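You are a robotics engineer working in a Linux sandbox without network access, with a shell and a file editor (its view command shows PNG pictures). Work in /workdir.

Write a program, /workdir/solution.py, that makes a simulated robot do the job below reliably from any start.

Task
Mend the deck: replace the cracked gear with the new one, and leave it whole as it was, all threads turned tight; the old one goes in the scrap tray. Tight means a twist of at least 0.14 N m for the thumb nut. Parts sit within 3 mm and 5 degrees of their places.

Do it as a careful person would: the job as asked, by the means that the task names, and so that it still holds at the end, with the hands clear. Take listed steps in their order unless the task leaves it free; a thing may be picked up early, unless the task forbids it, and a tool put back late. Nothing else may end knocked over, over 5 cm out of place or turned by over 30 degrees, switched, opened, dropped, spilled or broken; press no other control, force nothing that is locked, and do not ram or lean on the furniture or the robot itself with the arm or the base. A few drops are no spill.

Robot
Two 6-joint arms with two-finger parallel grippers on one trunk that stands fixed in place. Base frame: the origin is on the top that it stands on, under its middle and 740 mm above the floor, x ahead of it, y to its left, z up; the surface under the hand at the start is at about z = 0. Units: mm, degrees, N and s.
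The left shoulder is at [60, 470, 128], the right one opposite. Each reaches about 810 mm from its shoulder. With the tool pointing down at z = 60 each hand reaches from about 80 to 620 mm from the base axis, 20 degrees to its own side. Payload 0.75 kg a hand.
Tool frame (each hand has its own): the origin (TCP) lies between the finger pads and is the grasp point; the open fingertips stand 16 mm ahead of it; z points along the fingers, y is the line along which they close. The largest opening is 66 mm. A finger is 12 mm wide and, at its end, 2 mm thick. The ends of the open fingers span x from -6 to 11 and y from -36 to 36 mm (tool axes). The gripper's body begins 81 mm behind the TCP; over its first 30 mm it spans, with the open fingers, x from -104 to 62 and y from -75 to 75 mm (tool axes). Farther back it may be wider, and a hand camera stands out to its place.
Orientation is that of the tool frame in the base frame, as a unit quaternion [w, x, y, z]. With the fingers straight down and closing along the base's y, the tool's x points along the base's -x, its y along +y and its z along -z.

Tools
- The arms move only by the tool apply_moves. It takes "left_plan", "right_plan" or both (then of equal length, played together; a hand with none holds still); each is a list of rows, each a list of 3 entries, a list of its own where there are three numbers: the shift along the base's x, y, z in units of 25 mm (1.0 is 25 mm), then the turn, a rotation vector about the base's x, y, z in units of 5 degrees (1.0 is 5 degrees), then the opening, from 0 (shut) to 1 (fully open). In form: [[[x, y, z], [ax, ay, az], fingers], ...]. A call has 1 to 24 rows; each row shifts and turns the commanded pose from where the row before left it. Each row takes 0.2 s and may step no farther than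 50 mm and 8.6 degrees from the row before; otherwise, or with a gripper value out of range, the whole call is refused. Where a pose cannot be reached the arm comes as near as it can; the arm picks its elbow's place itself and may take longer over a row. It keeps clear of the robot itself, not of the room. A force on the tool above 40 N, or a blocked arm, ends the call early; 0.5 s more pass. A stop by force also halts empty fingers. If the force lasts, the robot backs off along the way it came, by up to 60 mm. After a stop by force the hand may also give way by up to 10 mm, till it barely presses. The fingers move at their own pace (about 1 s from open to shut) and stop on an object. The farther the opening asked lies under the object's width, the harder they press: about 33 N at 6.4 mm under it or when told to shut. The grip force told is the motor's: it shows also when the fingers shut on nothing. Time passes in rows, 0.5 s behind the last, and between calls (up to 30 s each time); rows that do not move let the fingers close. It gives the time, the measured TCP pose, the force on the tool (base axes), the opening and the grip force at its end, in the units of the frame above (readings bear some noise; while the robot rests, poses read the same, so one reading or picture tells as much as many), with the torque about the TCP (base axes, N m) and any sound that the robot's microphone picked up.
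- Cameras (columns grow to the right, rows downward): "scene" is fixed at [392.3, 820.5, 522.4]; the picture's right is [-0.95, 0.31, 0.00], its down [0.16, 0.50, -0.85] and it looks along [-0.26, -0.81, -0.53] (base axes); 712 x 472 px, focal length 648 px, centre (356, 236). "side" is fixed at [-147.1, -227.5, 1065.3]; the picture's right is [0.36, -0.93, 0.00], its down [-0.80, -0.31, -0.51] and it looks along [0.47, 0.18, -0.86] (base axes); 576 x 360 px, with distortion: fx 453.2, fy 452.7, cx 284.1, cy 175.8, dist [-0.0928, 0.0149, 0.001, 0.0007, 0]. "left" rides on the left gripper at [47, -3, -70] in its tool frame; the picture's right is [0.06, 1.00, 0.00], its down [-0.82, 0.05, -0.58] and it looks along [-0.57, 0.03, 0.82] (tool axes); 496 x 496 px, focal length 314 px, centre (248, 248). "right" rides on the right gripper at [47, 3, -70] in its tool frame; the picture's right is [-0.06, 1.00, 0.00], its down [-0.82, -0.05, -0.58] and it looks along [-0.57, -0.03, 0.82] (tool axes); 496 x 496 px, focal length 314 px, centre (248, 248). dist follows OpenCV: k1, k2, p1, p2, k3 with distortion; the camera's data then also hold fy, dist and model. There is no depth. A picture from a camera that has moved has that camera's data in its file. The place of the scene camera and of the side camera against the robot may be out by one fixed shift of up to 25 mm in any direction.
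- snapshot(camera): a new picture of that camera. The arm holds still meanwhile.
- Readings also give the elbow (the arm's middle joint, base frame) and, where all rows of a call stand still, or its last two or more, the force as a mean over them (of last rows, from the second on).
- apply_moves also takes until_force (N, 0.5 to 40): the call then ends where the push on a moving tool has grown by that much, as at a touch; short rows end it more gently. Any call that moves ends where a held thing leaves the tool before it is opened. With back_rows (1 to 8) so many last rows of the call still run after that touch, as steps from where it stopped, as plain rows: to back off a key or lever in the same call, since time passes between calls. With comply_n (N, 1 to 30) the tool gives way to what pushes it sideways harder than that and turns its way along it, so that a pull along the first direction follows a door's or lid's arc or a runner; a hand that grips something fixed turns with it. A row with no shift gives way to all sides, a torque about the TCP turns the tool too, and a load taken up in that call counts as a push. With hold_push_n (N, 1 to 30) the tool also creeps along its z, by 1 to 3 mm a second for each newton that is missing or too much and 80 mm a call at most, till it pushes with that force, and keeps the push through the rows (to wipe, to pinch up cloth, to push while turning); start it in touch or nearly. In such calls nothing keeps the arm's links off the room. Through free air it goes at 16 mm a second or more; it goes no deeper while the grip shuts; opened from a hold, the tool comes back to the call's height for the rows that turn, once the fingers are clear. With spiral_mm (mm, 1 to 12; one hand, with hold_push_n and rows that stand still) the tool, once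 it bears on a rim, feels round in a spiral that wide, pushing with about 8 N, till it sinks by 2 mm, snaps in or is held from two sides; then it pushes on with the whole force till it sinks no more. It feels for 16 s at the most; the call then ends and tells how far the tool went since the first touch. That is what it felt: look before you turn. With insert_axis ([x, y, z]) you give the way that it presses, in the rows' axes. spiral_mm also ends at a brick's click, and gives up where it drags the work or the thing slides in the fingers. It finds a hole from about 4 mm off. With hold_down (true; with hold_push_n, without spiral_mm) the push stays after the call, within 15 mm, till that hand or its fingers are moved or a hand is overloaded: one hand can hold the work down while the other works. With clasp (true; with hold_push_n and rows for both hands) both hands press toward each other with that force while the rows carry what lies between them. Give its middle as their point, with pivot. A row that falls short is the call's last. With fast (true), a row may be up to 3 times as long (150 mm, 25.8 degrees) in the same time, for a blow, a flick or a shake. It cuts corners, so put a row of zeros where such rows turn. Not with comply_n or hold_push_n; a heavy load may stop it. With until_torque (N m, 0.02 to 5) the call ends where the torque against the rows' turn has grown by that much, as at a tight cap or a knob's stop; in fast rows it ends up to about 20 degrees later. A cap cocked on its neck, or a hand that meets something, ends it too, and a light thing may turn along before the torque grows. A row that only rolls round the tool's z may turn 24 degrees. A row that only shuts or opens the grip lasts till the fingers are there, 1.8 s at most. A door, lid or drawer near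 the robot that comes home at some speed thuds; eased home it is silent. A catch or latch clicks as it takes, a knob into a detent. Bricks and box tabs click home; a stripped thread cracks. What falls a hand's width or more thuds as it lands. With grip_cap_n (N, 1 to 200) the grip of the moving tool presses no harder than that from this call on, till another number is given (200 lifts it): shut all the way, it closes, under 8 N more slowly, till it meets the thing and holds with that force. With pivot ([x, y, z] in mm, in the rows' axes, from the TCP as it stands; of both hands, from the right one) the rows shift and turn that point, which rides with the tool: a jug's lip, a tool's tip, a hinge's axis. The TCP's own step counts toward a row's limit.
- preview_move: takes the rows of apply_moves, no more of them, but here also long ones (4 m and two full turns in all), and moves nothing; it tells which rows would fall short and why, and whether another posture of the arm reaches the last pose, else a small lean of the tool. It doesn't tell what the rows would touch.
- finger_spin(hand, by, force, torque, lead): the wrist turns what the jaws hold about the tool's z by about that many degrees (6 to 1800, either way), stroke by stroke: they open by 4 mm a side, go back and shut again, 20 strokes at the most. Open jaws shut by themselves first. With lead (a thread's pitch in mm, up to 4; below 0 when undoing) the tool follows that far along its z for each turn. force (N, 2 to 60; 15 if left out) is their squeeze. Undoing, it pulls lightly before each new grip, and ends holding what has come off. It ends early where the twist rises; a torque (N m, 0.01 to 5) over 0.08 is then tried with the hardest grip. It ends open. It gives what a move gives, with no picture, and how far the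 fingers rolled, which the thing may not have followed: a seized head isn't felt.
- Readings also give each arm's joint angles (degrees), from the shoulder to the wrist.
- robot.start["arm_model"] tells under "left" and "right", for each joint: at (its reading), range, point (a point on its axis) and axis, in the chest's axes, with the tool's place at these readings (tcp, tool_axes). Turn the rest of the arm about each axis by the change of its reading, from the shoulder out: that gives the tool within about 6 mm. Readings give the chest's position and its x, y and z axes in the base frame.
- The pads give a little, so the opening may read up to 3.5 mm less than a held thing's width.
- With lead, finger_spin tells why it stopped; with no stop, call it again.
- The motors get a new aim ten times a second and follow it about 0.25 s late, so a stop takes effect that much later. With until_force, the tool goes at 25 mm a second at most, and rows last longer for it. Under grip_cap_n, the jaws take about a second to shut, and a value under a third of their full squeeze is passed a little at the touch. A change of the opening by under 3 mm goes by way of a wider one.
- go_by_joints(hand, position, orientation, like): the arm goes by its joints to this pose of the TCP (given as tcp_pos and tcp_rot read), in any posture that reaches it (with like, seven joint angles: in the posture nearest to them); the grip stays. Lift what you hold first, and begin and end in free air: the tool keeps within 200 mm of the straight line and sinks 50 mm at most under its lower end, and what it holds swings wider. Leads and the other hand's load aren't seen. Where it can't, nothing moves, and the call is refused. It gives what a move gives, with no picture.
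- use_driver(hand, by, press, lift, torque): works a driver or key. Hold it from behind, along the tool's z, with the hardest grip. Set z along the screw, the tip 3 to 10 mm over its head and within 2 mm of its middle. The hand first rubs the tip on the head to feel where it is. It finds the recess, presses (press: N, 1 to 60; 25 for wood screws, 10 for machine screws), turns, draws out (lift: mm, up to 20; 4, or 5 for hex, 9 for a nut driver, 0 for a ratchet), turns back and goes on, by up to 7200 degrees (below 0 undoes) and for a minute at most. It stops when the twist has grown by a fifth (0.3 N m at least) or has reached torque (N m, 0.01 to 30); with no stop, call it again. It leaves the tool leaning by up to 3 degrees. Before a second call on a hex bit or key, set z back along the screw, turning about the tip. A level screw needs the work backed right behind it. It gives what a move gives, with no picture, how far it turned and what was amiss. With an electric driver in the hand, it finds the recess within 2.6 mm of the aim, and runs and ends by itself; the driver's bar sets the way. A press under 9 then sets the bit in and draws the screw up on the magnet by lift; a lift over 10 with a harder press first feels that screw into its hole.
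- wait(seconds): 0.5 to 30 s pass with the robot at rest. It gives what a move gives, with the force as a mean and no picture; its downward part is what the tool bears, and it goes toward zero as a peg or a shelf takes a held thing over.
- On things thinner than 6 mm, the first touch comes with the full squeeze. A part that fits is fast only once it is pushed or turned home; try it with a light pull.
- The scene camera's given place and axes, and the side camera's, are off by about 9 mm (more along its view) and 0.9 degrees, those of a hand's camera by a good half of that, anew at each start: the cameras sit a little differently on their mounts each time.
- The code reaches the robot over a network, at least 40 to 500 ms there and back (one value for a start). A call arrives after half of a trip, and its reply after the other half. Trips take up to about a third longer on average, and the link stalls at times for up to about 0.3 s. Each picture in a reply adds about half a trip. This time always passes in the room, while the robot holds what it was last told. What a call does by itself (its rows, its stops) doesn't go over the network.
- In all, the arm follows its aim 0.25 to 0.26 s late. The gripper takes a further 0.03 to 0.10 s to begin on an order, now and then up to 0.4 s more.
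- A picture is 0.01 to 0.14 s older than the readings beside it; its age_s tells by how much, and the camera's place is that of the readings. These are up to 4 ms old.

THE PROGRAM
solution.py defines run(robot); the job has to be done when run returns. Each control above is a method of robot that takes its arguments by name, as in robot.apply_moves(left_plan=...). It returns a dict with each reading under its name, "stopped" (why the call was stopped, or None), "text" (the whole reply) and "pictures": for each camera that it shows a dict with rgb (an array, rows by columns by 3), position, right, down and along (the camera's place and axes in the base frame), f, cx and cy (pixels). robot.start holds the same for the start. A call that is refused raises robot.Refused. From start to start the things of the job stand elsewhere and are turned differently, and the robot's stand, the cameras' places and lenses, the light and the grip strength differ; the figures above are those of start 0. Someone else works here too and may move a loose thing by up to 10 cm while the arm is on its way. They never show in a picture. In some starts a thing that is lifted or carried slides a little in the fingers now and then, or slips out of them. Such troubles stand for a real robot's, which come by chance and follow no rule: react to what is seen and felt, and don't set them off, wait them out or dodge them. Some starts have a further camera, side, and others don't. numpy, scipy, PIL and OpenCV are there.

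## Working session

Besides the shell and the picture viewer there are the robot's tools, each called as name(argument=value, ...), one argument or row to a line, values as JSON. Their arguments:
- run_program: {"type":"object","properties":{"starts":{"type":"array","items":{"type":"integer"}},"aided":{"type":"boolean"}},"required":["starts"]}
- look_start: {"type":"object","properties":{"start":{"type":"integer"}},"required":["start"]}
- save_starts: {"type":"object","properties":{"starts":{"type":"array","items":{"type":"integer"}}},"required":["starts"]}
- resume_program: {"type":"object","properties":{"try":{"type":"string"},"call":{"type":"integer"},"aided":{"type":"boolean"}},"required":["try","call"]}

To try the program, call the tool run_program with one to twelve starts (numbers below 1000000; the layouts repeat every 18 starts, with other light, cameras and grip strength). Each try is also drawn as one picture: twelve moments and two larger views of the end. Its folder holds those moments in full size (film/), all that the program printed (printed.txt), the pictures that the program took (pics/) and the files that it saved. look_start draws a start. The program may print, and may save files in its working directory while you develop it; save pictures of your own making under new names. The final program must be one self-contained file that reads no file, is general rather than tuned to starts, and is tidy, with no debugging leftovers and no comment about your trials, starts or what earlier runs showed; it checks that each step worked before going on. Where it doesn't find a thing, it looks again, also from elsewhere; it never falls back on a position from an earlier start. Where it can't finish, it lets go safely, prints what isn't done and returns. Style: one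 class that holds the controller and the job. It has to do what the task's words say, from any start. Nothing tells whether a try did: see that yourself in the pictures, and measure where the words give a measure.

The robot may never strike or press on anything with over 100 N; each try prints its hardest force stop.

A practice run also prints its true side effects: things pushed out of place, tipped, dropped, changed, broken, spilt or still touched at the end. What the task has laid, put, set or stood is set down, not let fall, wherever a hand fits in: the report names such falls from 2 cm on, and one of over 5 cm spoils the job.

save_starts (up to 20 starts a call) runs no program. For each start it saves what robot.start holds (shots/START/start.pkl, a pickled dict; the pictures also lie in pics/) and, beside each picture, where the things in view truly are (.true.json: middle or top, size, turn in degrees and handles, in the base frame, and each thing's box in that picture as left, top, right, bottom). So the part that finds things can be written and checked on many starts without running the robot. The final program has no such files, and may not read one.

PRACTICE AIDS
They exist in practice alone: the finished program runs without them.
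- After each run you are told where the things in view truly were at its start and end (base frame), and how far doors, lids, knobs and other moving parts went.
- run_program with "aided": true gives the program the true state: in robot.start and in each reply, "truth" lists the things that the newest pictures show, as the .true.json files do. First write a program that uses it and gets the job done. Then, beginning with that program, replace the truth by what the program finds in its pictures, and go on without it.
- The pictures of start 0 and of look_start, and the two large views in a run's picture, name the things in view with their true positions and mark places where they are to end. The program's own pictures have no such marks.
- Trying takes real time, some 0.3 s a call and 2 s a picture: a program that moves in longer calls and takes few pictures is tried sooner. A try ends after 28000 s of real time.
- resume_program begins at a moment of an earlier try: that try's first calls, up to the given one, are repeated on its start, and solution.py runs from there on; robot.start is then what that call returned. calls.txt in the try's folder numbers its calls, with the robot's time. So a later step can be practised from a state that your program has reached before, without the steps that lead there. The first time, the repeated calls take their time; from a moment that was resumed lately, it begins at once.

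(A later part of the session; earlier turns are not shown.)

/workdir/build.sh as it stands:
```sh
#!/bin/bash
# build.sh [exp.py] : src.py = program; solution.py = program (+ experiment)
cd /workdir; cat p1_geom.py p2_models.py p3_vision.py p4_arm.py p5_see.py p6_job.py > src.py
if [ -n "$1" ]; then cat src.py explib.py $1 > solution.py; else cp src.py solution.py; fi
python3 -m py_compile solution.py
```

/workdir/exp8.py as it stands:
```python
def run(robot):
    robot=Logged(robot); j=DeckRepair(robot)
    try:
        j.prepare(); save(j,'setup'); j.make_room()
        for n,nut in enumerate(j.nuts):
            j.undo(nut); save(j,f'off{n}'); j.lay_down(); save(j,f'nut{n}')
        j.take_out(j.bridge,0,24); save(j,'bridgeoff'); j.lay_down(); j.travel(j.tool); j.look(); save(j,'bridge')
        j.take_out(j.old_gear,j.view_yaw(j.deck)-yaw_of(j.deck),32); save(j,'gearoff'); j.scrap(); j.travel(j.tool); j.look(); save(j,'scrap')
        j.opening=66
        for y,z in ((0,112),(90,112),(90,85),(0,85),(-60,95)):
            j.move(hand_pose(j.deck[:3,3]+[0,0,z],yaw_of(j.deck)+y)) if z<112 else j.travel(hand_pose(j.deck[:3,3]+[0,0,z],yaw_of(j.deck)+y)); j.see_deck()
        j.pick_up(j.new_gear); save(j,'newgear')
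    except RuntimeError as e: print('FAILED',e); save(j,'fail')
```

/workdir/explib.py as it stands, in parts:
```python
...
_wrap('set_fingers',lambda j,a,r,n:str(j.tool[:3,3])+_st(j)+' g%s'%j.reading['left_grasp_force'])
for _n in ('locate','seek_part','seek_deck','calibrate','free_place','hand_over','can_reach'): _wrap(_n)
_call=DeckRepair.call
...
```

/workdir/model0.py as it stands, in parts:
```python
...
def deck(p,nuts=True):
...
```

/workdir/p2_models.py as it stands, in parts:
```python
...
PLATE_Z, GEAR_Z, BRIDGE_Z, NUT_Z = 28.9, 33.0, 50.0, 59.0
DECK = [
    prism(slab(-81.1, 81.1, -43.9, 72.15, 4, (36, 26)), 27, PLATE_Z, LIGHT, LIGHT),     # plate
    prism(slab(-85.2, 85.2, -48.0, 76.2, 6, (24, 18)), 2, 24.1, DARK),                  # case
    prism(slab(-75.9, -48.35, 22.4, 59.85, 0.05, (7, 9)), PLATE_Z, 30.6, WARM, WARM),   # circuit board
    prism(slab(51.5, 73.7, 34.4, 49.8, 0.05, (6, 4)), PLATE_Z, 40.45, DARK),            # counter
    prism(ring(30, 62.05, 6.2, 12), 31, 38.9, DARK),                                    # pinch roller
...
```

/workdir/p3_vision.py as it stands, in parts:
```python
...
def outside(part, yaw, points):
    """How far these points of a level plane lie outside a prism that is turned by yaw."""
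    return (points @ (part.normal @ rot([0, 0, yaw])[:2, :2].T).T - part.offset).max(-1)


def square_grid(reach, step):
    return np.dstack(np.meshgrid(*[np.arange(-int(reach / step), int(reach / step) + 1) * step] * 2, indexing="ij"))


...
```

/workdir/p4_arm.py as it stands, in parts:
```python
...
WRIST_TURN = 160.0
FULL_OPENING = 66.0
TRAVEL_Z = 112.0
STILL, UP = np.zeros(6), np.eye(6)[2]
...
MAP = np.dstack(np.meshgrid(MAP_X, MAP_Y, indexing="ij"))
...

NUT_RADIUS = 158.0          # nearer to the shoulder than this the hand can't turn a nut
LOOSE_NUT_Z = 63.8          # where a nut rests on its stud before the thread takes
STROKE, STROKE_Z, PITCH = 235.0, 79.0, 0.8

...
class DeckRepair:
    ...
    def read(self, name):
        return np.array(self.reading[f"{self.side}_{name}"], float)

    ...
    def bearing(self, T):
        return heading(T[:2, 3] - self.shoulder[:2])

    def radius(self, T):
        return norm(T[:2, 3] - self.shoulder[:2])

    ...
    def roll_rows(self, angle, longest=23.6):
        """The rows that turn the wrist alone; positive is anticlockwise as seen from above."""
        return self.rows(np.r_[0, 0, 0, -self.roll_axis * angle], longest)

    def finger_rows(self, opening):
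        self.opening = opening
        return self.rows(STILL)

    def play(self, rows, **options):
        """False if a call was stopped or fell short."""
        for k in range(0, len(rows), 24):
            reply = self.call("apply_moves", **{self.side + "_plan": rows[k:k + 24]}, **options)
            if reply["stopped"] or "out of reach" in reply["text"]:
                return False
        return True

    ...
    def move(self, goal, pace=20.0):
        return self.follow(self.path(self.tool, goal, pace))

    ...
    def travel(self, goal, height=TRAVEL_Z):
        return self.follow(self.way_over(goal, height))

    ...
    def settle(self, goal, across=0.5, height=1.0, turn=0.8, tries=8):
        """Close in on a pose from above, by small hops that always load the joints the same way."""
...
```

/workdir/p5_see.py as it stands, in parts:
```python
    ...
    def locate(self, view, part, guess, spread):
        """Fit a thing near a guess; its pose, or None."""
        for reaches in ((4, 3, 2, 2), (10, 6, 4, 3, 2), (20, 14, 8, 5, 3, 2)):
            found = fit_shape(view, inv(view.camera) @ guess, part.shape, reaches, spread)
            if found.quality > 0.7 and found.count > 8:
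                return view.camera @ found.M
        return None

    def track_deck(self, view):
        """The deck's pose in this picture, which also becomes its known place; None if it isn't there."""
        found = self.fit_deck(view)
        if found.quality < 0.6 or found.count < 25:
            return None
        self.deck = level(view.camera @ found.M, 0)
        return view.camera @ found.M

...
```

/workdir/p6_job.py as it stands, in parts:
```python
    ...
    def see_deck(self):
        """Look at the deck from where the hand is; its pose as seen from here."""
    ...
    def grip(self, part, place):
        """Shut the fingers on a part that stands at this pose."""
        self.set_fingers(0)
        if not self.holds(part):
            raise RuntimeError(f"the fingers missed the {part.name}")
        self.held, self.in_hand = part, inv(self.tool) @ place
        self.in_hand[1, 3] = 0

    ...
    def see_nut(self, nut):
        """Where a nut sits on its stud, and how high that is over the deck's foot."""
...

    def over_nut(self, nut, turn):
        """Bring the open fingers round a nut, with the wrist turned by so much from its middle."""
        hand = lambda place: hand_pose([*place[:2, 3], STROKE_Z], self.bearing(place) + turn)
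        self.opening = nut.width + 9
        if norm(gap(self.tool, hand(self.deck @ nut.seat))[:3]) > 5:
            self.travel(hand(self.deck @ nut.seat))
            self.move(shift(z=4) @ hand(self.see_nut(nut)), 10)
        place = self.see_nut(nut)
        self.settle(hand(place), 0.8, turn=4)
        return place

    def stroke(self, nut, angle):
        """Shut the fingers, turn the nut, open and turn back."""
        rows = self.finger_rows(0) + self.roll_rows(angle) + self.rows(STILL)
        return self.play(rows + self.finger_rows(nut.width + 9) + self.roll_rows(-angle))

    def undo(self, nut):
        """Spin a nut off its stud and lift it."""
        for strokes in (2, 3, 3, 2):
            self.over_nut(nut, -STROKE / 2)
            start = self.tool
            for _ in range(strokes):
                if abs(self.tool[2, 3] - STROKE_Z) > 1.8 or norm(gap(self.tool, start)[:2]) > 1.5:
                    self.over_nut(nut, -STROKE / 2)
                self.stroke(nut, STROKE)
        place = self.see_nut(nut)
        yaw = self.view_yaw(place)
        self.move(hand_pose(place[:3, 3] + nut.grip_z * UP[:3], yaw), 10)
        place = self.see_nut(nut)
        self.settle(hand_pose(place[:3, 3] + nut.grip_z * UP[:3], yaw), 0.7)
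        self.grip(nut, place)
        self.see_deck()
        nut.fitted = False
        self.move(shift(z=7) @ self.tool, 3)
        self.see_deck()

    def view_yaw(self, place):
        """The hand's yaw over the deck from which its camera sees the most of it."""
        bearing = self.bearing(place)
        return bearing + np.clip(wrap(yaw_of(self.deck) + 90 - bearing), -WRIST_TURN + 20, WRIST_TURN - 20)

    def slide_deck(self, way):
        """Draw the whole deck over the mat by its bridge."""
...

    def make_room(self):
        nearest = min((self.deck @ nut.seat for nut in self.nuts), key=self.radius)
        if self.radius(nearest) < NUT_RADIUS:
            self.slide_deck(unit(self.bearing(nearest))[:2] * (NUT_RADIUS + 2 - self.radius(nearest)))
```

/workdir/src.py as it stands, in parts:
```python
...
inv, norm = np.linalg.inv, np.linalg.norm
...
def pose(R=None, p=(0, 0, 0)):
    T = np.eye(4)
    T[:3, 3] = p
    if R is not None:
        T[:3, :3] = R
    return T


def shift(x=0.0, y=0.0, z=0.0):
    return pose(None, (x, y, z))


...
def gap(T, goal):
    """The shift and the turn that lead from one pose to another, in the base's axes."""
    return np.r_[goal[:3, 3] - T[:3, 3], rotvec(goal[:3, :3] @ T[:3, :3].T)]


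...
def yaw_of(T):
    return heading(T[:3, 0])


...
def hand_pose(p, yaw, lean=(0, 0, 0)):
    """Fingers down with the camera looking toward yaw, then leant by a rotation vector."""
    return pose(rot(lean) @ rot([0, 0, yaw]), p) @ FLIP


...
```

```bash
cd /workdir && cp p6_job.py old/p6_job_a.py && python3 - <<'E'
import re
s=open('p6_job.py').read()
a=s.index('    def over_nut(self, nut, turn):'); b=s.index('    def view_yaw(self, place):')
s=s[:a]+'''    def over_nut(self, nut, turn):
        """Bring the open fingers round a nut, their tips halfway between its top and the bridge; gives that pose."""
        def hand(place):
            return hand_pose(place[:3, 3] + (TIP_AHEAD + (NUT_Z + 11 - nut.seat[2, 3]) / 2) * UP[:3], self.bearing(place) + turn)

        self.opening = nut.width + 9
        if norm(gap(self.tool, hand(self.deck @ nut.seat))[:3]) > 6:
            self.travel(hand(self.deck @ nut.seat))
            self.move(shift(z=4) @ hand(self.see_nut(nut)), 10)
        goal = hand(self.see_nut(nut))
        self.settle(goal, 1.2, 2.0, 4)
        return goal

    def strokes(self, nut, angle, count):
        """So many times: shut the fingers, turn the nut, open and turn back."""
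        goal = self.over_nut(nut, -angle / 2)
        for _ in range(count):
            miss = gap(self.tool, goal)
            if norm(miss[:2]) > 2.5 or abs(miss[2]) > 3.5:
                goal = self.over_nut(nut, -angle / 2)
                miss = gap(self.tool, goal)
            self.stroke(nut, angle, 0.7 * miss)

    def stroke(self, nut, angle, correction):
        rows = self.rows(correction) + self.finger_rows(0) + self.roll_rows(angle) + self.rows(STILL)
        return self.play(rows + self.finger_rows(nut.width + 9) + self.roll_rows(-angle))

    def undo(self, nut):
        """Spin a nut off its stud and lift it."""
        for count in (2, 4, 4):
            self.strokes(nut, STROKE, count)
        place = self.see_nut(nut)
        yaw = self.view_yaw(place)
        self.move(hand_pose(place[:3, 3] + nut.grip_z * UP[:3], yaw), 10)
        place = self.see_nut(nut)
        self.settle(hand_pose(place[:3, 3] + nut.grip_z * UP[:3], yaw), 0.7)
        self.grip(nut, place)
        self.see_deck()
        nut.fitted = False
        self.move(shift(z=7) @ self.tool, 3)
        self.see_deck()

'''+s[b:]
a=s.index('    def make_room(self):')
s=s[:a]+'''    def make_room(self):
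        """If the hand can't work well at a nut, slide the deck a little way over bare mat."""
        def unease(way):
            radii = [self.radius(shift(*way) @ self.deck @ nut.seat) for nut in self.nuts]
            return 3 * max(0, NUT_RADII[0] - min(radii)) + max(0, max(radii) - NUT_RADII[1]) + norm(way) / 3

        under = lambda way, margin: outside(DECK[1], yaw_of(self.deck), MAP - self.deck[:2, 3] - way) < margin
        taken = ~self.clear & ~under(0, 20)
        ways = square_grid(LONGEST_SLIDE, 3.0).reshape(-1, 2)
        way = next(way for way in sorted(ways[norm(ways, axis=1) <= LONGEST_SLIDE], key=unease) if not (taken & under(way, 12)).any())
        if norm(way) > 5:
            self.slide_deck(way)
'''
open('p6_job.py','w').write(s)
s=open('p4_arm.py').read()
s=s.replace("NUT_RADIUS = 158.0          # nearer to the shoulder than this the hand can't turn a nut\n","NUT_RADII = 160.0, 520.0    # between these distances from the shoulder the hand turns a nut well\nLONGEST_SLIDE = 42.0\n")
s=s.replace("STROKE, STROKE_Z, PITCH = 235.0, 79.0, 0.8","STROKE, PITCH = 235.0, 0.8").replace("FULL_OPENING = 66.0","FULL_OPENING, TIP_AHEAD = 66.0, 15.8")
open('p4_arm.py','w').write(s)
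s=open('p5_see.py').read()
s=s.replace("if found.quality > 0.7 and found.count > 8:","if found.quality > 0.55 and found.count > 8:").replace("if found.quality < 0.6 or found.count < 25:","if found.quality < 0.5 or found.count < 25:")
open('p5_see.py','w').write(s)
s=open('explib.py').read()
s=s.replace("'can_reach'):","'can_reach','slide_deck'):")
open('explib.py','w').write(s)
E
./build.sh exp8.py
```

```text
(no output)
```

run_program(
  starts=[0,6,12,17,2,4,9,13],
  aided=true,
)

```text
start 0: the program ran to its end; ended at 107 s after 115 calls; force stops 1, the hardest at 42 N; side effects: none; picture: runs/018_start0/film.png
truly, at the start (base frame, mm): tape deck middle [109.0, 300.0, 34.0], turned -86.0 degrees; reel hub middle [124.0, 322.0, 41.0], turned -86.0 degrees; reel hub middle [126.0, 280.0, 41.0], turned -86.0 degrees; gear middle [361.0, 340.0, 8.0], turned 158.0 degrees; gear bridge middle [95.0, 299.0, 55.0], turned -86.0 degrees; thumb nut middle [91.0, 351.0, 65.0], turned -86.0 degrees; thumb nut middle [99.0, 247.0, 65.0], turned -86.0 degrees; cracked gear middle [95.0, 299.0, 41.0], turned -86.0 degrees; scrap tray top [144.0, 92.0, 4.0], turned 124.0 degrees; leaflet middle [509.0, 228.0, 133.0], turned -90.0 degrees; leaflet middle [515.0, -255.0, 133.0], turned -90.0 degrees; keypad case middle [246.0, -360.0, 13.0], turned -90.0 degrees; switch board middle [246.0, -235.0, 6.0], turned -87.0 degrees
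truly, at the end (base frame, mm): tape deck middle [109.0, 300.0, 34.0], turned -86.0 degrees; reel hub middle [124.0, 322.0, 41.0], turned -86.0 degrees; reel hub middle [126.0, 280.0, 41.0], turned -86.0 degrees; gear middle [361.0, 340.0, 8.0], turned 158.0 degrees; gear bridge middle [95.0, 299.0, 55.0], turned -86.0 degrees; thumb nut middle [91.0, 351.0, 65.0], turned -86.0 degrees; thumb nut middle [99.0, 247.0, 65.0], turned -86.0 degrees; cracked gear middle [95.0, 299.0, 41.0], turned -86.0 degrees; scrap tray top [144.0, 92.0, 4.0], turned 124.0 degrees; scrap tray middle [144.0, 92.0, 10.0], turned 124.0 degrees; leaflet middle [515.0, -255.0, 133.0], turned -90.0 degrees; keypad case middle [246.0, -360.0, 13.0], turned -90.0 degrees; switch board middle [246.0, -235.0, 6.0], turned -87.0 degrees; leaflet middle [509.0, 228.0, 133.0], turned -90.0 degrees
FAILED the fingers missed the thumb nut

start 6: the program ran to its end; ended at 306 s after 138 calls; force stops 1, the hardest at 44 N; side effects: none; picture: runs/018_start6/film.png
truly, at the start (base frame, mm): tape deck middle [406.0, 32.0, 34.0], turned -113.0 degrees; reel hub middle [429.0, 45.0, 41.0], turned -113.0 degrees; reel hub middle [413.0, 6.0, 41.0], turned -113.0 degrees; gear middle [364.0, 222.0, 8.0], turned 120.0 degrees; gear bridge middle [393.0, 37.0, 55.0], turned -113.0 degrees; thumb nut middle [413.0, 85.0, 65.0], turned -113.0 degrees; thumb nut middle [373.0, -11.0, 65.0], turned -113.0 degrees; cracked gear middle [393.0, 37.0, 41.0], turned -113.0 degrees; scrap tray top [198.0, 27.0, 4.0], turned -74.0 degrees; scrap tray middle [198.0, 27.0, 10.0], turned -74.0 degrees; top frame middle [346.0, -265.0, 13.0], turned -92.0 degrees; leaflet middle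 [631.0, 85.0, 133.0], turned -91.0 degrees; switch board middle [346.0, -385.0, 6.0], turned -87.0 degrees
truly, at the end (base frame, mm): tape deck middle [386.0, 58.0, 34.0], turned -112.0 degrees; reel hub middle [409.0, 71.0, 41.0], turned -113.0 degrees; reel hub middle [393.0, 32.0, 41.0], turned -112.0 degrees; gear middle [364.0, 222.0, 8.0], turned 120.0 degrees; gear bridge middle [373.0, 63.0, 55.0], turned -112.0 degrees; thumb nut middle [279.0, 113.0, 6.0], turned 26.0 degrees; thumb nut middle [306.0, 176.0, 6.0], turned 25.0 degrees; cracked gear middle [373.0, 63.0, 41.0], turned -112.0 degrees; scrap tray top [198.0, 27.0, 4.0], turned -74.0 degrees; scrap tray middle [198.0, 27.0, 10.0], turned -74.0 degrees; leaflet middle [631.0, 85.0, 133.0], turned -91.0 degrees; keypad case middle [346.0, -510.0, 13.0], turned -90.0 degrees; switch board middle [346.0, -385.0, 6.0], turned -87.0 degrees; top frame middle [346.0, -265.0, 13.0], turned -92.0 degrees; leaflet middle [615.0, -405.0, 133.0], turned -90.0 degrees
FAILED the fingers missed the cracked gear

start 12: the program ran to its end; ended at 258 s after 123 calls; force stops 0; side effects: td worn is still touched; picture: runs/018_start12/film.png
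truly, at the start (base frame, mm): tape deck middle [304.0, 123.0, 34.0], turned -90.0 degrees; reel hub middle [320.0, 145.0, 41.0], turned -90.0 degrees; reel hub middle [320.0, 102.0, 41.0], turned -90.0 degrees; gear middle [477.0, 151.0, 8.0], turned 171.0 degrees; gear bridge middle [290.0, 123.0, 55.0], turned -90.0 degrees; thumb nut middle [289.0, 175.0, 65.0], turned -90.0 degrees; thumb nut middle [290.0, 71.0, 65.0], turned -90.0 degrees; cracked gear middle [290.0, 123.0, 41.0], turned -90.0 degrees; scrap tray top [436.0, -102.0, 4.0], turned -96.0 degrees; scrap tray middle [436.0, -102.0, 10.0], turned -96.0 degrees; top frame middle [346.0, -265.0, 13.0], turned -92.0 degrees; leaflet middle [623.0, 78.0, 133.0], turned -89.0 degrees; switch board middle [346.0, -385.0, 6.0], turned -87.0 degrees
truly, at the end (base frame, mm): tape deck middle [303.0, 124.0, 34.0], turned -90.0 degrees; reel hub middle [319.0, 145.0, 41.0], turned -90.0 degrees; reel hub middle [319.0, 103.0, 41.0], turned -90.0 degrees; gear middle [477.0, 151.0, 8.0], turned 171.0 degrees; gear bridge middle [160.0, 217.0, 5.0], turned -67.0 degrees; thumb nut middle [205.0, 125.0, 6.0], turned 15.0 degrees; thumb nut middle [205.0, 61.0, 6.0], turned 10.0 degrees; cracked gear middle [289.0, 124.0, 41.0], turned -90.0 degrees; scrap tray top [436.0, -102.0, 4.0], turned -96.0 degrees; scrap tray middle [436.0, -102.0, 10.0], turned -96.0 degrees; keypad case middle [346.0, -510.0, 13.0], turned -90.0 degrees; switch board middle [346.0, -385.0, 6.0], turned -87.0 degrees; leaflet middle [623.0, 78.0, 133.0], turned -89.0 degrees; top frame middle [346.0, -265.0, 13.0], turned -92.0 degrees; leaflet middle [615.0, -405.0, 133.0], turned -90.0 degrees
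FAILED the deck was lost from sight

start 17: the program ran to its end; ended at 276 s after 151 calls; force stops 0; side effects: td gear is still touched; picture: runs/018_start17/film.png
truly, at the start (base frame, mm): tape deck middle [287.0, 230.0, 34.0], turned -113.0 degrees; reel hub middle [310.0, 243.0, 41.0], turned -113.0 degrees; reel hub middle [294.0, 204.0, 41.0], turned -113.0 degrees; gear middle [203.0, 435.0, 8.0], turned -23.0 degrees; gear bridge middle [274.0, 236.0, 55.0], turned -113.0 degrees; thumb nut middle [295.0, 283.0, 65.0], turned -113.0 degrees; thumb nut middle [254.0, 188.0, 65.0], turned -113.0 degrees; cracked gear middle [274.0, 236.0, 41.0], turned -113.0 degrees; scrap tray top [279.0, 23.0, 4.0], turned -83.0 degrees; keypad case middle [246.0, -360.0, 13.0], turned -90.0 degrees; leaflet middle [515.0, -255.0, 133.0], turned -90.0 degrees; leaflet middle [498.0, 324.0, 133.0], turned -88.0 degrees; switch board middle [246.0, -235.0, 6.0], turned -87.0 degrees; top frame middle [246.0, -115.0, 13.0], turned -92.0 degrees
truly, at the end (base frame, mm): tape deck middle [286.0, 231.0, 34.0], turned -113.0 degrees; reel hub middle [309.0, 244.0, 41.0], turned -113.0 degrees; reel hub middle [293.0, 205.0, 41.0], turned -113.0 degrees; gear middle [202.0, 435.0, 22.0], turned -23.0 degrees; gear bridge middle [147.0, 110.0, 5.0], turned -77.0 degrees; thumb nut middle [188.0, 274.0, 6.0], turned 25.0 degrees; thumb nut middle [160.0, 215.0, 6.0], turned 15.0 degrees; cracked gear middle [279.0, 24.0, 12.0], turned -154.0 degrees; scrap tray top [279.0, 23.0, 4.0], turned -84.0 degrees; keypad case middle [246.0, -360.0, 13.0], turned -90.0 degrees; leaflet middle [515.0, -255.0, 133.0], turned -90.0 degrees; leaflet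 middle [498.0, 324.0, 133.0], turned -88.0 degrees; switch board middle [246.0, -235.0, 6.0], turned -87.0 degrees; scrap tray middle [279.0, 23.0, 10.0], turned -84.0 degrees; top frame middle [246.0, -115.0, 13.0], turned -92.0 degrees

start 2: the program ran to its end; ended at 291 s after 146 calls; force stops 0; side effects: td gear is still touched; picture: runs/018_start2/film.png
truly, at the start (base frame, mm): tape deck middle [73.0, 222.0, 34.0], turned -38.0 degrees; reel hub middle [66.0, 248.0, 41.0], turned -38.0 degrees; reel hub middle [100.0, 222.0, 41.0], turned -38.0 degrees; gear middle [223.0, 315.0, 8.0], turned -5.0 degrees; gear bridge middle [65.0, 211.0, 55.0], turned -38.0 degrees; thumb nut middle [23.0, 243.0, 65.0], turned -38.0 degrees; thumb nut middle [106.0, 180.0, 65.0], turned -38.0 degrees; cracked gear middle [65.0, 211.0, 41.0], turned -38.0 degrees; scrap tray top [251.0, 150.0, 4.0], turned 164.0 degrees; leaflet middle [440.0, 278.0, 133.0], turned -89.0 degrees; leaflet middle [465.0, -255.0, 133.0], turned -90.0 degrees; keypad case middle [196.0, -360.0, 13.0], turned -90.0 degrees; switch board middle [196.0, -235.0, 6.0], turned -87.0 degrees; scrap tray middle [251.0, 150.0, 10.0], turned 164.0 degrees; top frame middle [196.0, -115.0, 13.0], turned -92.0 degrees
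truly, at the end (base frame, mm): tape deck middle [74.0, 224.0, 34.0], turned -38.0 degrees; reel hub middle [67.0, 250.0, 41.0], turned -38.0 degrees; reel hub middle [100.0, 224.0, 41.0], turned -38.0 degrees; gear middle [223.0, 316.0, 24.0], turned -5.0 degrees; gear bridge middle [271.0, 554.0, 5.0], turned 22.0 degrees; thumb nut middle [150.0, 95.0, 6.0], turned 19.0 degrees; thumb nut middle [201.0, 54.0, 6.0], turned 13.0 degrees; cracked gear middle [251.0, 151.0, 12.0], turned -148.0 degrees; scrap tray top [251.0, 150.0, 4.0], turned 164.0 degrees; scrap tray middle [251.0, 150.0, 10.0], turned 164.0 degrees; leaflet middle [440.0, 278.0, 133.0], turned -89.0 degrees; leaflet middle [465.0, -255.0, 133.0], turned -90.0 degrees; keypad case middle [196.0, -360.0, 13.0], turned -90.0 degrees; switch board middle [196.0, -235.0, 6.0], turned -87.0 degrees; top frame middle [196.0, -115.0, 13.0], turned -92.0 degrees

start 4: the program ran to its end; ended at 372 s after 162 calls; force stops 0; side effects: td gear is still touched; picture: runs/018_start4/film.png
truly, at the start (base frame, mm): tape deck middle [262.0, 115.0, 34.0], turned -84.0 degrees; reel hub middle [276.0, 138.0, 41.0], turned -84.0 degrees; reel hub middle [281.0, 96.0, 41.0], turned -84.0 degrees; gear middle [380.0, -28.0, 8.0], turned -33.0 degrees; gear bridge middle [249.0, 113.0, 55.0], turned -84.0 degrees; thumb nut middle [243.0, 165.0, 65.0], turned -84.0 degrees; thumb nut middle [254.0, 62.0, 65.0], turned -84.0 degrees; cracked gear middle [249.0, 113.0, 41.0], turned -84.0 degrees; scrap tray top [251.0, -90.0, 4.0], turned -57.0 degrees; scrap tray middle [251.0, -90.0, 10.0], turned -57.0 degrees; leaflet middle [544.0, 139.0, 133.0], turned -91.0 degrees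; top frame middle [296.0, -315.0, 13.0], turned -92.0 degrees
truly, at the end (base frame, mm): tape deck middle [260.0, 117.0, 34.0], turned -85.0 degrees; reel hub middle [274.0, 139.0, 41.0], turned -85.0 degrees; reel hub middle [278.0, 97.0, 41.0], turned -85.0 degrees; gear middle [379.0, -27.0, 16.0], turned -33.0 degrees; gear bridge middle [119.0, 216.0, 5.0], turned -79.0 degrees; thumb nut middle [158.0, 115.0, 6.0], turned -3.0 degrees; thumb nut middle [162.0, 57.0, 6.0], turned -9.0 degrees; cracked gear middle [252.0, -91.0, 12.0], turned -162.0 degrees; scrap tray top [251.0, -90.0, 4.0], turned -57.0 degrees; scrap tray middle [251.0, -90.0, 10.0], turned -57.0 degrees; leaflet middle [544.0, 139.0, 133.0], turned -91.0 degrees; top frame middle [296.0, -315.0, 13.0], turned -92.0 degrees; switch board middle [296.0, -435.0, 6.0], turned -87.0 degrees; keypad case middle [296.0, -560.0, 13.0], turned -90.0 degrees; leaflet middle [565.0, -455.0, 133.0], turned -90.0 degrees

start 9: the program ran to its end; ended at 291 s after 123 calls; force stops 0; side effects: td worn is still touched; picture: runs/018_start9/film.png
truly, at the start (base frame, mm): tape deck middle [199.0, 29.0, 34.0], turned -36.0 degrees; reel hub middle [191.0, 55.0, 41.0], turned -36.0 degrees; reel hub middle [226.0, 30.0, 41.0], turned -36.0 degrees; gear middle [371.0, 122.0, 8.0], turned -157.0 degrees; gear bridge middle [191.0, 18.0, 55.0], turned -36.0 degrees; thumb nut middle [149.0, 48.0, 65.0], turned -36.0 degrees; thumb nut middle [233.0, -12.0, 65.0], turned -36.0 degrees; cracked gear middle [191.0, 18.0, 41.0], turned -36.0 degrees; scrap tray top [414.0, -50.0, 4.0], turned -150.0 degrees; scrap tray middle [414.0, -50.0, 10.0], turned -150.0 degrees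; top frame middle [346.0, -265.0, 13.0], turned -92.0 degrees; leaflet middle [623.0, 98.0, 133.0], turned -90.0 degrees; switch board middle [346.0, -385.0, 6.0], turned -87.0 degrees; leaflet middle [615.0, -405.0, 133.0], turned -90.0 degrees
truly, at the end (base frame, mm): tape deck middle [199.0, 29.0, 34.0], turned -36.0 degrees; reel hub middle [191.0, 54.0, 41.0], turned -36.0 degrees; reel hub middle [226.0, 29.0, 41.0], turned -36.0 degrees; gear middle [371.0, 122.0, 8.0], turned -157.0 degrees; gear bridge middle [208.0, 203.0, 5.0], turned -59.0 degrees; thumb nut middle [261.0, 113.0, 6.0], turned 19.0 degrees; thumb nut middle [100.0, 123.0, 6.0], turned -1.0 degrees; cracked gear middle [191.0, 17.0, 41.0], turned -36.0 degrees; scrap tray top [414.0, -50.0, 4.0], turned -150.0 degrees; scrap tray middle [414.0, -50.0, 10.0], turned -150.0 degrees; keypad case middle [346.0, -510.0, 13.0], turned -90.0 degrees; switch board middle [346.0, -385.0, 6.0], turned -87.0 degrees; top frame middle [346.0, -265.0, 13.0], turned -92.0 degrees; leaflet middle [615.0, -405.0, 133.0], turned -90.0 degrees; leaflet middle [623.0, 98.0, 133.0], turned -90.0 degrees
FAILED the deck was lost from sight

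start 13: the program ran to its end; ended at 241 s after 116 calls; force stops 0; side effects: none; picture: runs/018_start13/film.png
truly, at the start (base frame, mm): tape deck middle [146.0, 268.0, 34.0], turned -92.0 degrees; reel hub middle [162.0, 289.0, 41.0], turned -92.0 degrees; reel hub middle [161.0, 246.0, 41.0], turned -92.0 degrees; gear middle [292.0, 300.0, 8.0], turned 101.0 degrees; gear bridge middle [132.0, 268.0, 55.0], turned -92.0 degrees; thumb nut middle [133.0, 320.0, 65.0], turned -92.0 degrees; thumb nut middle [130.0, 216.0, 65.0], turned -92.0 degrees; cracked gear middle [132.0, 268.0, 41.0], turned -92.0 degrees; scrap tray top [130.0, 45.0, 4.0], turned -79.0 degrees; top frame middle [196.0, -115.0, 13.0], turned -92.0 degrees; scrap tray middle [130.0, 45.0, 10.0], turned -79.0 degrees; leaflet middle [463.0, 253.0, 133.0], turned -91.0 degrees; switch board middle [196.0, -235.0, 6.0], turned -87.0 degrees; leaflet middle [465.0, -255.0, 133.0], turned -90.0 degrees; keypad case middle [196.0, -360.0, 13.0], turned -90.0 degrees
truly, at the end (base frame, mm): tape deck middle [145.0, 270.0, 34.0], turned -92.0 degrees; reel hub middle [162.0, 290.0, 41.0], turned -92.0 degrees; reel hub middle [160.0, 248.0, 41.0], turned -92.0 degrees; gear middle [292.0, 300.0, 8.0], turned 101.0 degrees; gear bridge middle [254.0, 116.0, 5.0], turned -62.0 degrees; thumb nut middle [32.0, 252.0, 6.0], turned -18.0 degrees; thumb nut middle [30.0, 189.0, 6.0], turned -11.0 degrees; cracked gear middle [131.0, 270.0, 41.0], turned -92.0 degrees; scrap tray top [130.0, 45.0, 4.0], turned -79.0 degrees; scrap tray middle [130.0, 45.0, 10.0], turned -79.0 degrees; keypad case middle [196.0, -360.0, 13.0], turned -90.0 degrees; leaflet middle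 [463.0, 253.0, 133.0], turned -91.0 degrees; leaflet middle [465.0, -255.0, 133.0], turned -90.0 degrees; switch board middle [196.0, -235.0, 6.0], turned -87.0 degrees; top frame middle [196.0, -115.0, 13.0], turned -92.0 degrees
FAILED the deck was lost from sight
```

```bash
cd /workdir; grep -n "setup" -A14 runs/018_start0/trace.txt | cut -c1-200; for s in 6 12 9 13; do echo "--- $s"; tail -n 11 runs/018_start$s/trace.txt | cut -c1-200; done
```

```text
40:== checkpoint setup call 22 t 31
41-  23 t34 follow [3] -> True to [ 99.88 298.71 112.   -85.82] miss [-0.13 -0.17 -4.79  0.43  0.15 -0.21] F[0.2, -1.4, 1.0] Tz0.03 w29.2
42-  24 t34 fit_deck view -> q0.88 n155 [ 0.2   0.06  0.17  0.08 -0.08  0.01]
43-  25 t36 follow [2] -> True to [100.07 298.75  78.17 -85.81] miss [ 0.02 -0.79  0.09  0.26  0.44  0.16] F[-0.4, -0.8, 1.4] Tz-0.02 w29.2
44-  26 t36 fit_deck view -> q0.82 n108 [ 0.37  0.64  0.43  0.04 -0.11  0.13]
45-  30 t42 settle [100.52 299.48  68.43 -85.68] 1.00 -> True n4 miss [ 0.12 -0.63 -0.52 -0.16 -0.05 -0.1 ]
46-  31 t43 set_fingers 0 -> None [100.74 299.96  68.61]F[-0.5, -0.5, 5.3] Tz-0.04 w17.3 g32.6
47-   !! stopped in row 8 (left hand): the force on the tool passed its limit at 42 N (the readings are from after the stop); the commanded pose is now the measured one ['stops so far: 1, the hardest 
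48-  32 t45 follow [13] -> False to [103.74 263.96  69.61 -85.64] miss [  3.01 -34.     2.94  -3.    -0.68  -0.02] F[0.6, -0.7, 1.9] Tz-0.01 w17.3
49-   !! None ['stops so far: 1, the hardest at 42 N']
50-  33 t46 set_fingers 28.50 -> None [100.87 297.34  66.82]F[1.2, -2.3, -0.2] Tz0.0 w28.1 g0.0
51-   !! None ['stops so far: 1, the hardest at 42 N']
52-  34 t48 follow [2] -> True to [100.87 297.34  96.82 -85.58] miss [ 0.28 -1.59  1.47 -0.09 -0.06  0.21] F[0.8, -0.5, -1.7] Tz-0.04 w28.1
53-  35 t48 fit_deck view -> q0.82 n138 [-0.03 -1.2   0.26  0.06 -0.09 -0.11]
54-  35 t48 slide_deck [  3. -36.] -> None 
--- 6
 131 t298 follow [6] -> True to [371.33  59.45 112.   -22.69] miss [ 0.58 -2.29 -0.89  0.16  0.32 -0.39] F[-1.8, 3.2, -0.9] Tz0.0 w25.7
 132 t298 fit_deck view -> q0.78 n151 [0.45 0.29 0.2  0.02 0.02 0.  ]
 133 t300 follow [2] -> True to [371.78  59.75  78.2  -22.69] miss [-0.07  0.72 -1.    0.16 -0.02 -0.08] F[0.1, -0.3, 0.1] Tz0.0 w25.7
 134 t300 fit_deck view -> q0.66 n90 [-0.14  0.01  0.08 -0.01  0.05 -0.01]
 135 t302 follow [3] -> True to [371.61  59.77  59.08 -22.7 ] miss [ -0.01   1.24 -15.6    0.87   0.51  -0.13] F[-5.8, 6.3, 22.4] Tz0.06 w26.4
 136 t302 fit_deck view -> q0.60 n77 [ 0.12 -0.01 -0.12 -0.03  0.05  0.01]
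   !! stopped in row 5 (left hand): the force on the tool passed its limit at 44 N (the readings are from after the stop); the commanded pose is now the measured one ['stops so far: 1, the hardest at 
 137 t304 settle [371.68  59.76  55.88 -22.69] 0.70 -> False n1 miss [  0.71   2.7  -18.93   1.11   0.7   -0.36]
   !! None ['stops so far: 1, the hardest at 44 N']
 138 t306 set_fingers 0 -> None [371.2   58.23  75.22]F[-1.2, 2.3, -1.0] Tz-0.02 w0.0 g25.8
== checkpoint fail call 138 t 306
--- 12
 116 t252 fit_deck view -> q0.88 n156 [0.16 0.32 0.18 0.06 0.06 0.06]
 117 t253 follow [2] -> True to [292.2  123.4   78.18  -0.47] miss [ 0.35  1.43 -1.8  -0.07  0.12  0.18] F[1.0, -0.7, 1.1] Tz-0.02 w25.5
 118 t253 fit_deck view -> q0.72 n69 [-0.14 -0.23  0.26 -0.03  0.01 -0.07]
 119 t255 follow [3] -> True to [292.   123.23  59.26  -0.54] miss [ 0.23 -0.61 -0.15  0.24  0.04 -0.25] F[0.3, 0.0, 1.5] Tz0.0 w25.5
 120 t255 fit_deck view -> q0.53 n32 [-0.41 -0.03 -0.02  0.02 -0.03 -0.06]
 121 t257 settle [291.58 123.17  55.98  -0.6 ] 0.70 -> True n1 miss [-0.3  -0.46  0.88 -0.3  -0.33 -0.32]
 122 t258 set_fingers 0 -> None [291.83 123.32  54.99]F[0.1, 0.6, 3.7] Tz0.04 w13.7 g33.1
 123 t258 locate view cracked gear [291.54 123.69  32.88   0.06   0.03 -90.6 ] [6] -> None 
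 123 t258 see_held view -> False [ -0.12   0.   -22.02   0.07  -0.44 -90.29]
 123 t258 fit_deck view -> q0.82 n21 [ 0.04 -0.14  0.    0.01 -0.02  0.  ]
== checkpoint fail call 123 t 258
--- 9
 117 t284 fit_deck view -> q0.86 n155 [-0.6   0.41  0.11 -0.02  0.11  0.12]
 118 t286 follow [2] -> True to [193.74  16.91  78.11  53.64] miss [ 0.96  1.39 -3.58 -0.22  0.09 -0.02] F[-0.7, -1.2, 1.8] Tz0.03 w25.2
 119 t286 fit_deck view -> q0.78 n85 [-0.19  0.   -0.12  0.01  0.06  0.04]
 120 t288 follow [3] -> True to [193.44  16.9   58.88  53.68] miss [-0.36  0.03  1.69 -0.19  0.1  -0.19] F[-0.3, -1.2, 1.2] Tz0.03 w25.2
 121 t288 fit_deck view -> q0.56 n33 [-0.17 -0.44  0.08 -0.02  0.04 -0.17]
 121 t288 settle [193.21  16.46  56.08  53.51] 0.70 -> True n0 miss [-0.33 -0.32 -0.72 -0.2   0.02 -0.34]
 122 t290 set_fingers 0 -> None [193.72  16.87  56.54]F[-0.9, 0.0, 6.1] Tz0.01 w13.6 g33.0
 123 t290 locate view cracked gear [193.12  16.27  32.84  -0.05   0.09 -36.44] [6] -> None 
 123 t290 see_held view -> False [ -0.73   0.   -23.46  -0.21   0.17 -90.29]
 123 t290 fit_deck view -> q0.87 n23 [-0.04 -0.    0.15 -0.01  0.02  0.04]
== checkpoint fail call 123 t 290
--- 13
 107 t232 follow [4] -> True to [252.   120.    17.53 -61.25] miss [ 0.36  0.78 -1.04  0.1  -0.08 -0.24] F[0.3, 0.7, 10.2] Tz0.01 w17.2
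 108 t233 set_fingers 27.50 -> None [251.14 119.12  16.7 ]F[0.8, -1.0, 0.6] Tz-0.05 w27.3 g0.1
 109 t235 follow [5] -> True to [251.14 119.12 112.   -60.84] miss [ 0.07  0.29  2.88 -0.01 -0.01  0.16] F[0.2, -0.2, -1.2] Tz0.0 w27.3
== checkpoint bridge call 110 t 235
 111 t237 follow [8] -> True to [127.79 272.75 112.    -1.35] miss [-1.58  2.45 -5.27  0.33  0.32  0.17] F[0.3, -2.1, 1.2] Tz0.0 w25.7
 112 t237 fit_deck view -> q0.87 n180 [-0.23 -0.16 -0.02 -0.02  0.04  0.04]
 113 t239 follow [2] -> True to [127.56 272.59  77.98  -1.31] miss [ 0.96 -1.96  0.76 -0.51 -0.2  -0.18] F[-0.3, 0.3, 1.6] Tz0.0 w25.7
 114 t239 fit_deck view -> q0.60 n76 [ 0.19  0.06  0.13 -0.    0.07 -0.07]
 115 t240 follow [2] -> True to [127.71 272.63  59.13  -1.38] miss [ 1.29 -1.66  1.63 -0.48 -0.32  0.22] F[-0.1, -0.1, 1.6] Tz-0.03 w25.7
 116 t240 fit_deck view -> q0.48 n44 [ 0.34  0.    0.09  0.04 -0.02  0.02]
== checkpoint fail call 116 t 240
```

```bash
cd /workdir && grep -n "checkpoint nut1" -A32 runs/018_start6/trace.txt | cut -c1-200; grep -n "checkpoint setup" -A14 runs/018_start6/trace.txt | cut -c1-200
```

```text
145:== checkpoint nut1 call 112 t 271
146- 113 t275 follow [12] -> True to [ 371.9    60.02  112.   -112.72] miss [-0.45 -3.06  4.49 -0.36  0.1  -0.46] F[-2.9, 4.0, -0.6] Tz0.0 w28.7
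147- 114 t275 fit_deck view -> q0.82 n152 [-0.49 -0.5  -0.03  0.05 -0.02  0.03]
148- 115 t276 follow [1] -> True to [ 371.4    59.52   89.97 -112.68] miss [ 0.49 -1.04 -0.36 -0.3  -0.13 -0.16] F[0.4, 0.6, 0.5] Tz0.0 w28.7
149- 116 t276 fit_deck view -> q0.80 n137 [-0.12 -0.31  0.39  0.05 -0.02 -0.04]
150- 117 t278 follow [2] -> True to [ 371.31   59.26   71.39 -112.72] miss [ 0.55 -0.23 -1.66 -0.16 -0.24  0.18] F[1.1, -0.5, 1.3] Tz0.04 w28.7
151- 118 t278 fit_deck view -> q0.76 n105 [-0.05  0.1   0.28  0.07  0.02  0.  ]
152- 119 t281 settle [ 371.28   59.41   68.28 -112.72] 0.70 -> True n1 miss [ 0.39  0.16 -0.29 -0.23 -0.28  0.34]
153- 120 t282 set_fingers 0 -> None [371.05  59.41  67.33]F[0.7, -0.8, 5.2] Tz-0.02 w17.2 g32.5
154- 121 t282 locate view bridge [ 370.88   58.62   50.12    0.07   -0.15 -112.71] [6] -> [ 371.15   59.49   50.42    0.34    0.02 -112.64] 
155- 121 t282 see_held view -> True [ -0.96  -0.09 -16.76   0.19   0.17   0.43]
156- 121 t282 fit_deck view -> q0.82 n53 [-0.21 -0.18  0.1   0.   -0.03 -0.01]
157- 122 t285 follow [6] -> True to [ 370.86   58.54   91.18 -113.07] miss [ 0.71 -1.84  6.02 -0.45 -0.4   0.  ] F[0.5, -0.3, -1.8] Tz0.04 w0.0
158- 123 t285 locate view bridge [ 370.27   60.89   68.84    0.31    0.53 -112.65] [6] -> None 
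159- 123 t285 see_held view -> False [ -0.96  -0.09 -16.76   0.19   0.17   0.43]
160- 123 t285 fit_deck view -> q0.87 n85 [ 0.2   0.13  0.42  0.02 -0.05  0.03]
161-== checkpoint bridgeoff call 123 t 285
162- 123 t285 free_place bridge -> [204.   172.     0.     0.     0.   -64.21] 
163- 123 t285 hand_over bridge [204.   172.     0.     0.     0.   -64.21] -> [204.   172.    18.   -64.21] 
164-   !! stopped in row 1 (left hand): the held thing left the tool; the commanded pose is now the measured one ['stopped in row 1 (left hand): the held thing left the tool; the commanded pose is now
165- 124 t286 follow [9] -> False to [204.   172.   112.   -64.21] miss [-167.13  112.24   25.82   -0.17   -0.29   48.83] F[1.5, -2.0, 0.7] Tz0.02 w0.0
166- 126 t290 follow [11] -> True to [204.   172.    28.95 -64.21] miss [ 0.11 -1.16  1.19 -0.25 -0.67 -0.14] F[1.7, -1.7, -1.3] Tz0.01 w0.0
167- 127 t292 follow [3] -> True to [204.   172.    16.45 -64.21] miss [-0.14 -1.    0.    0.16 -0.03 -0.25] F[0.6, 0.0, 1.5] Tz0.04 w0.0
168- 128 t293 set_fingers 27.50 -> None [204.44 173.06  16.18]F[0.2, 0.1, 1.1] Tz0.04 w28.1 g0.0
169- 129 t295 follow [5] -> True to [204.44 173.06 112.   -64.1 ] miss [ 0.69 -2.86  0.91 -0.39 -0.19  0.46] F[-0.4, -1.0, -2.0] Tz0.01 w28.1
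170-== checkpoint bridge call 130 t 295
171- 131 t298 follow [6] -> True to [371.33  59.45 112.   -22.69] miss [ 0.58 -2.29 -0.89  0.16  0.32 -0.39] F[-1.8, 3.2, -0.9] Tz0.0 w25.7
172- 132 t298 fit_deck view -> q0.78 n151 [0.45 0.29 0.2  0.02 0.02 0.  ]
173- 133 t300 follow [2] -> True to [371.78  59.75  78.2  -22.69] miss [-0.07  0.72 -1.    0.16 -0.02 -0.08] F[0.1, -0.3, 0.1] Tz0.0 w25.7
174- 134 t300 fit_deck view -> q0.66 n90 [-0.14  0.01  0.08 -0.01  0.05 -0.01]
175- 135 t302 follow [3] -> True to [371.61  59.77  59.08 -22.7 ] miss [ -0.01   1.24 -15.6    0.87   0.51  -0.13] F[-5.8, 6.3, 22.4] Tz0.06 w26.4
176- 136 t302 fit_deck view -> q0.60 n77 [ 0.12 -0.01 -0.12 -0.03  0.05  0.01]
177-   !! stopped in row 5 (left hand): the force on the tool passed its limit at 44 N (the readings are from after the stop); the commanded pose is now the measured one ['stops so far: 1, the hardest
41:== checkpoint setup call 23 t 39
42-  24 t44 follow [8] -> True to [ 391.57   33.67  112.   -113.12] miss [ 0.4   0.53  4.28 -0.48 -0.71 -0.33] F[4.0, -5.0, 0.5] Tz-0.03 w29.0
43-  25 t44 fit_deck view -> q0.91 n201 [-0.11 -0.21 -0.05  0.08 -0.05 -0.03]
44-  26 t46 follow [2] -> True to [ 391.45   33.45   77.95 -113.16] miss [-0.03  1.11 -3.22  0.29 -0.04  0.01] F[3.3, -3.8, 0.9] Tz-0.01 w29.0
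45-  27 t46 fit_deck view -> q0.87 n170 [-0.25  0.02  0.11  0.1  -0.07  0.03]
46-  35 t61 settle [ 391.25   33.55   68.11 -113.13] 1.00 -> False n8 miss [ 0.51  0.43 -1.44  0.34  0.26  0.03]
47-  36 t62 set_fingers 0 -> None [391.21  33.65  67.45]F[-1.1, 2.6, 1.7] Tz0.01 w17.2 g32.8
48-  37 t66 follow [14] -> True to [ 370.21   69.65   68.45 -113.17] miss [-1.22  9.52  1.15  1.06  0.71  0.32] F[9.7, -13.5, 5.0] Tz-0.03 w17.2
49-  38 t68 set_fingers 28.50 -> None [371.92  59.64  67.17]F[0.9, -2.3, 0.3] Tz0.03 w28.1 g0.0
50-  39 t69 follow [2] -> True to [ 371.92   59.64   97.17 -113.49] miss [  2.11 -10.53  13.85  -2.47  -2.    -0.49] F[0.6, -0.2, -2.5] Tz0.01 w28.1
51-  40 t69 fit_deck view -> q0.85 n171 [-1.82  1.75  0.14  0.04 -0.06  0.88]
52-  40 t69 slide_deck [-21.  36.] -> None 
53-  41 t73 follow [9] -> True to [ 391.25  107.98  112.   -165.04] miss [-0.48 -1.34 -2.27 -0.11 -0.41  0.05] F[2.7, -2.9, 0.0] Tz0.02 w28.1
54-  42 t73 fit_deck view -> q0.94 n197 [-0.28 -0.41  0.3  -0.04  0.06  0.01]
55-  42 t73 locate view thumb nut [ 390.97  107.58   59.25   -0.09    0.01 -112.56] [6] -> [ 391.03  107.69   59.27   -0.08    0.01 -112.56] 
```

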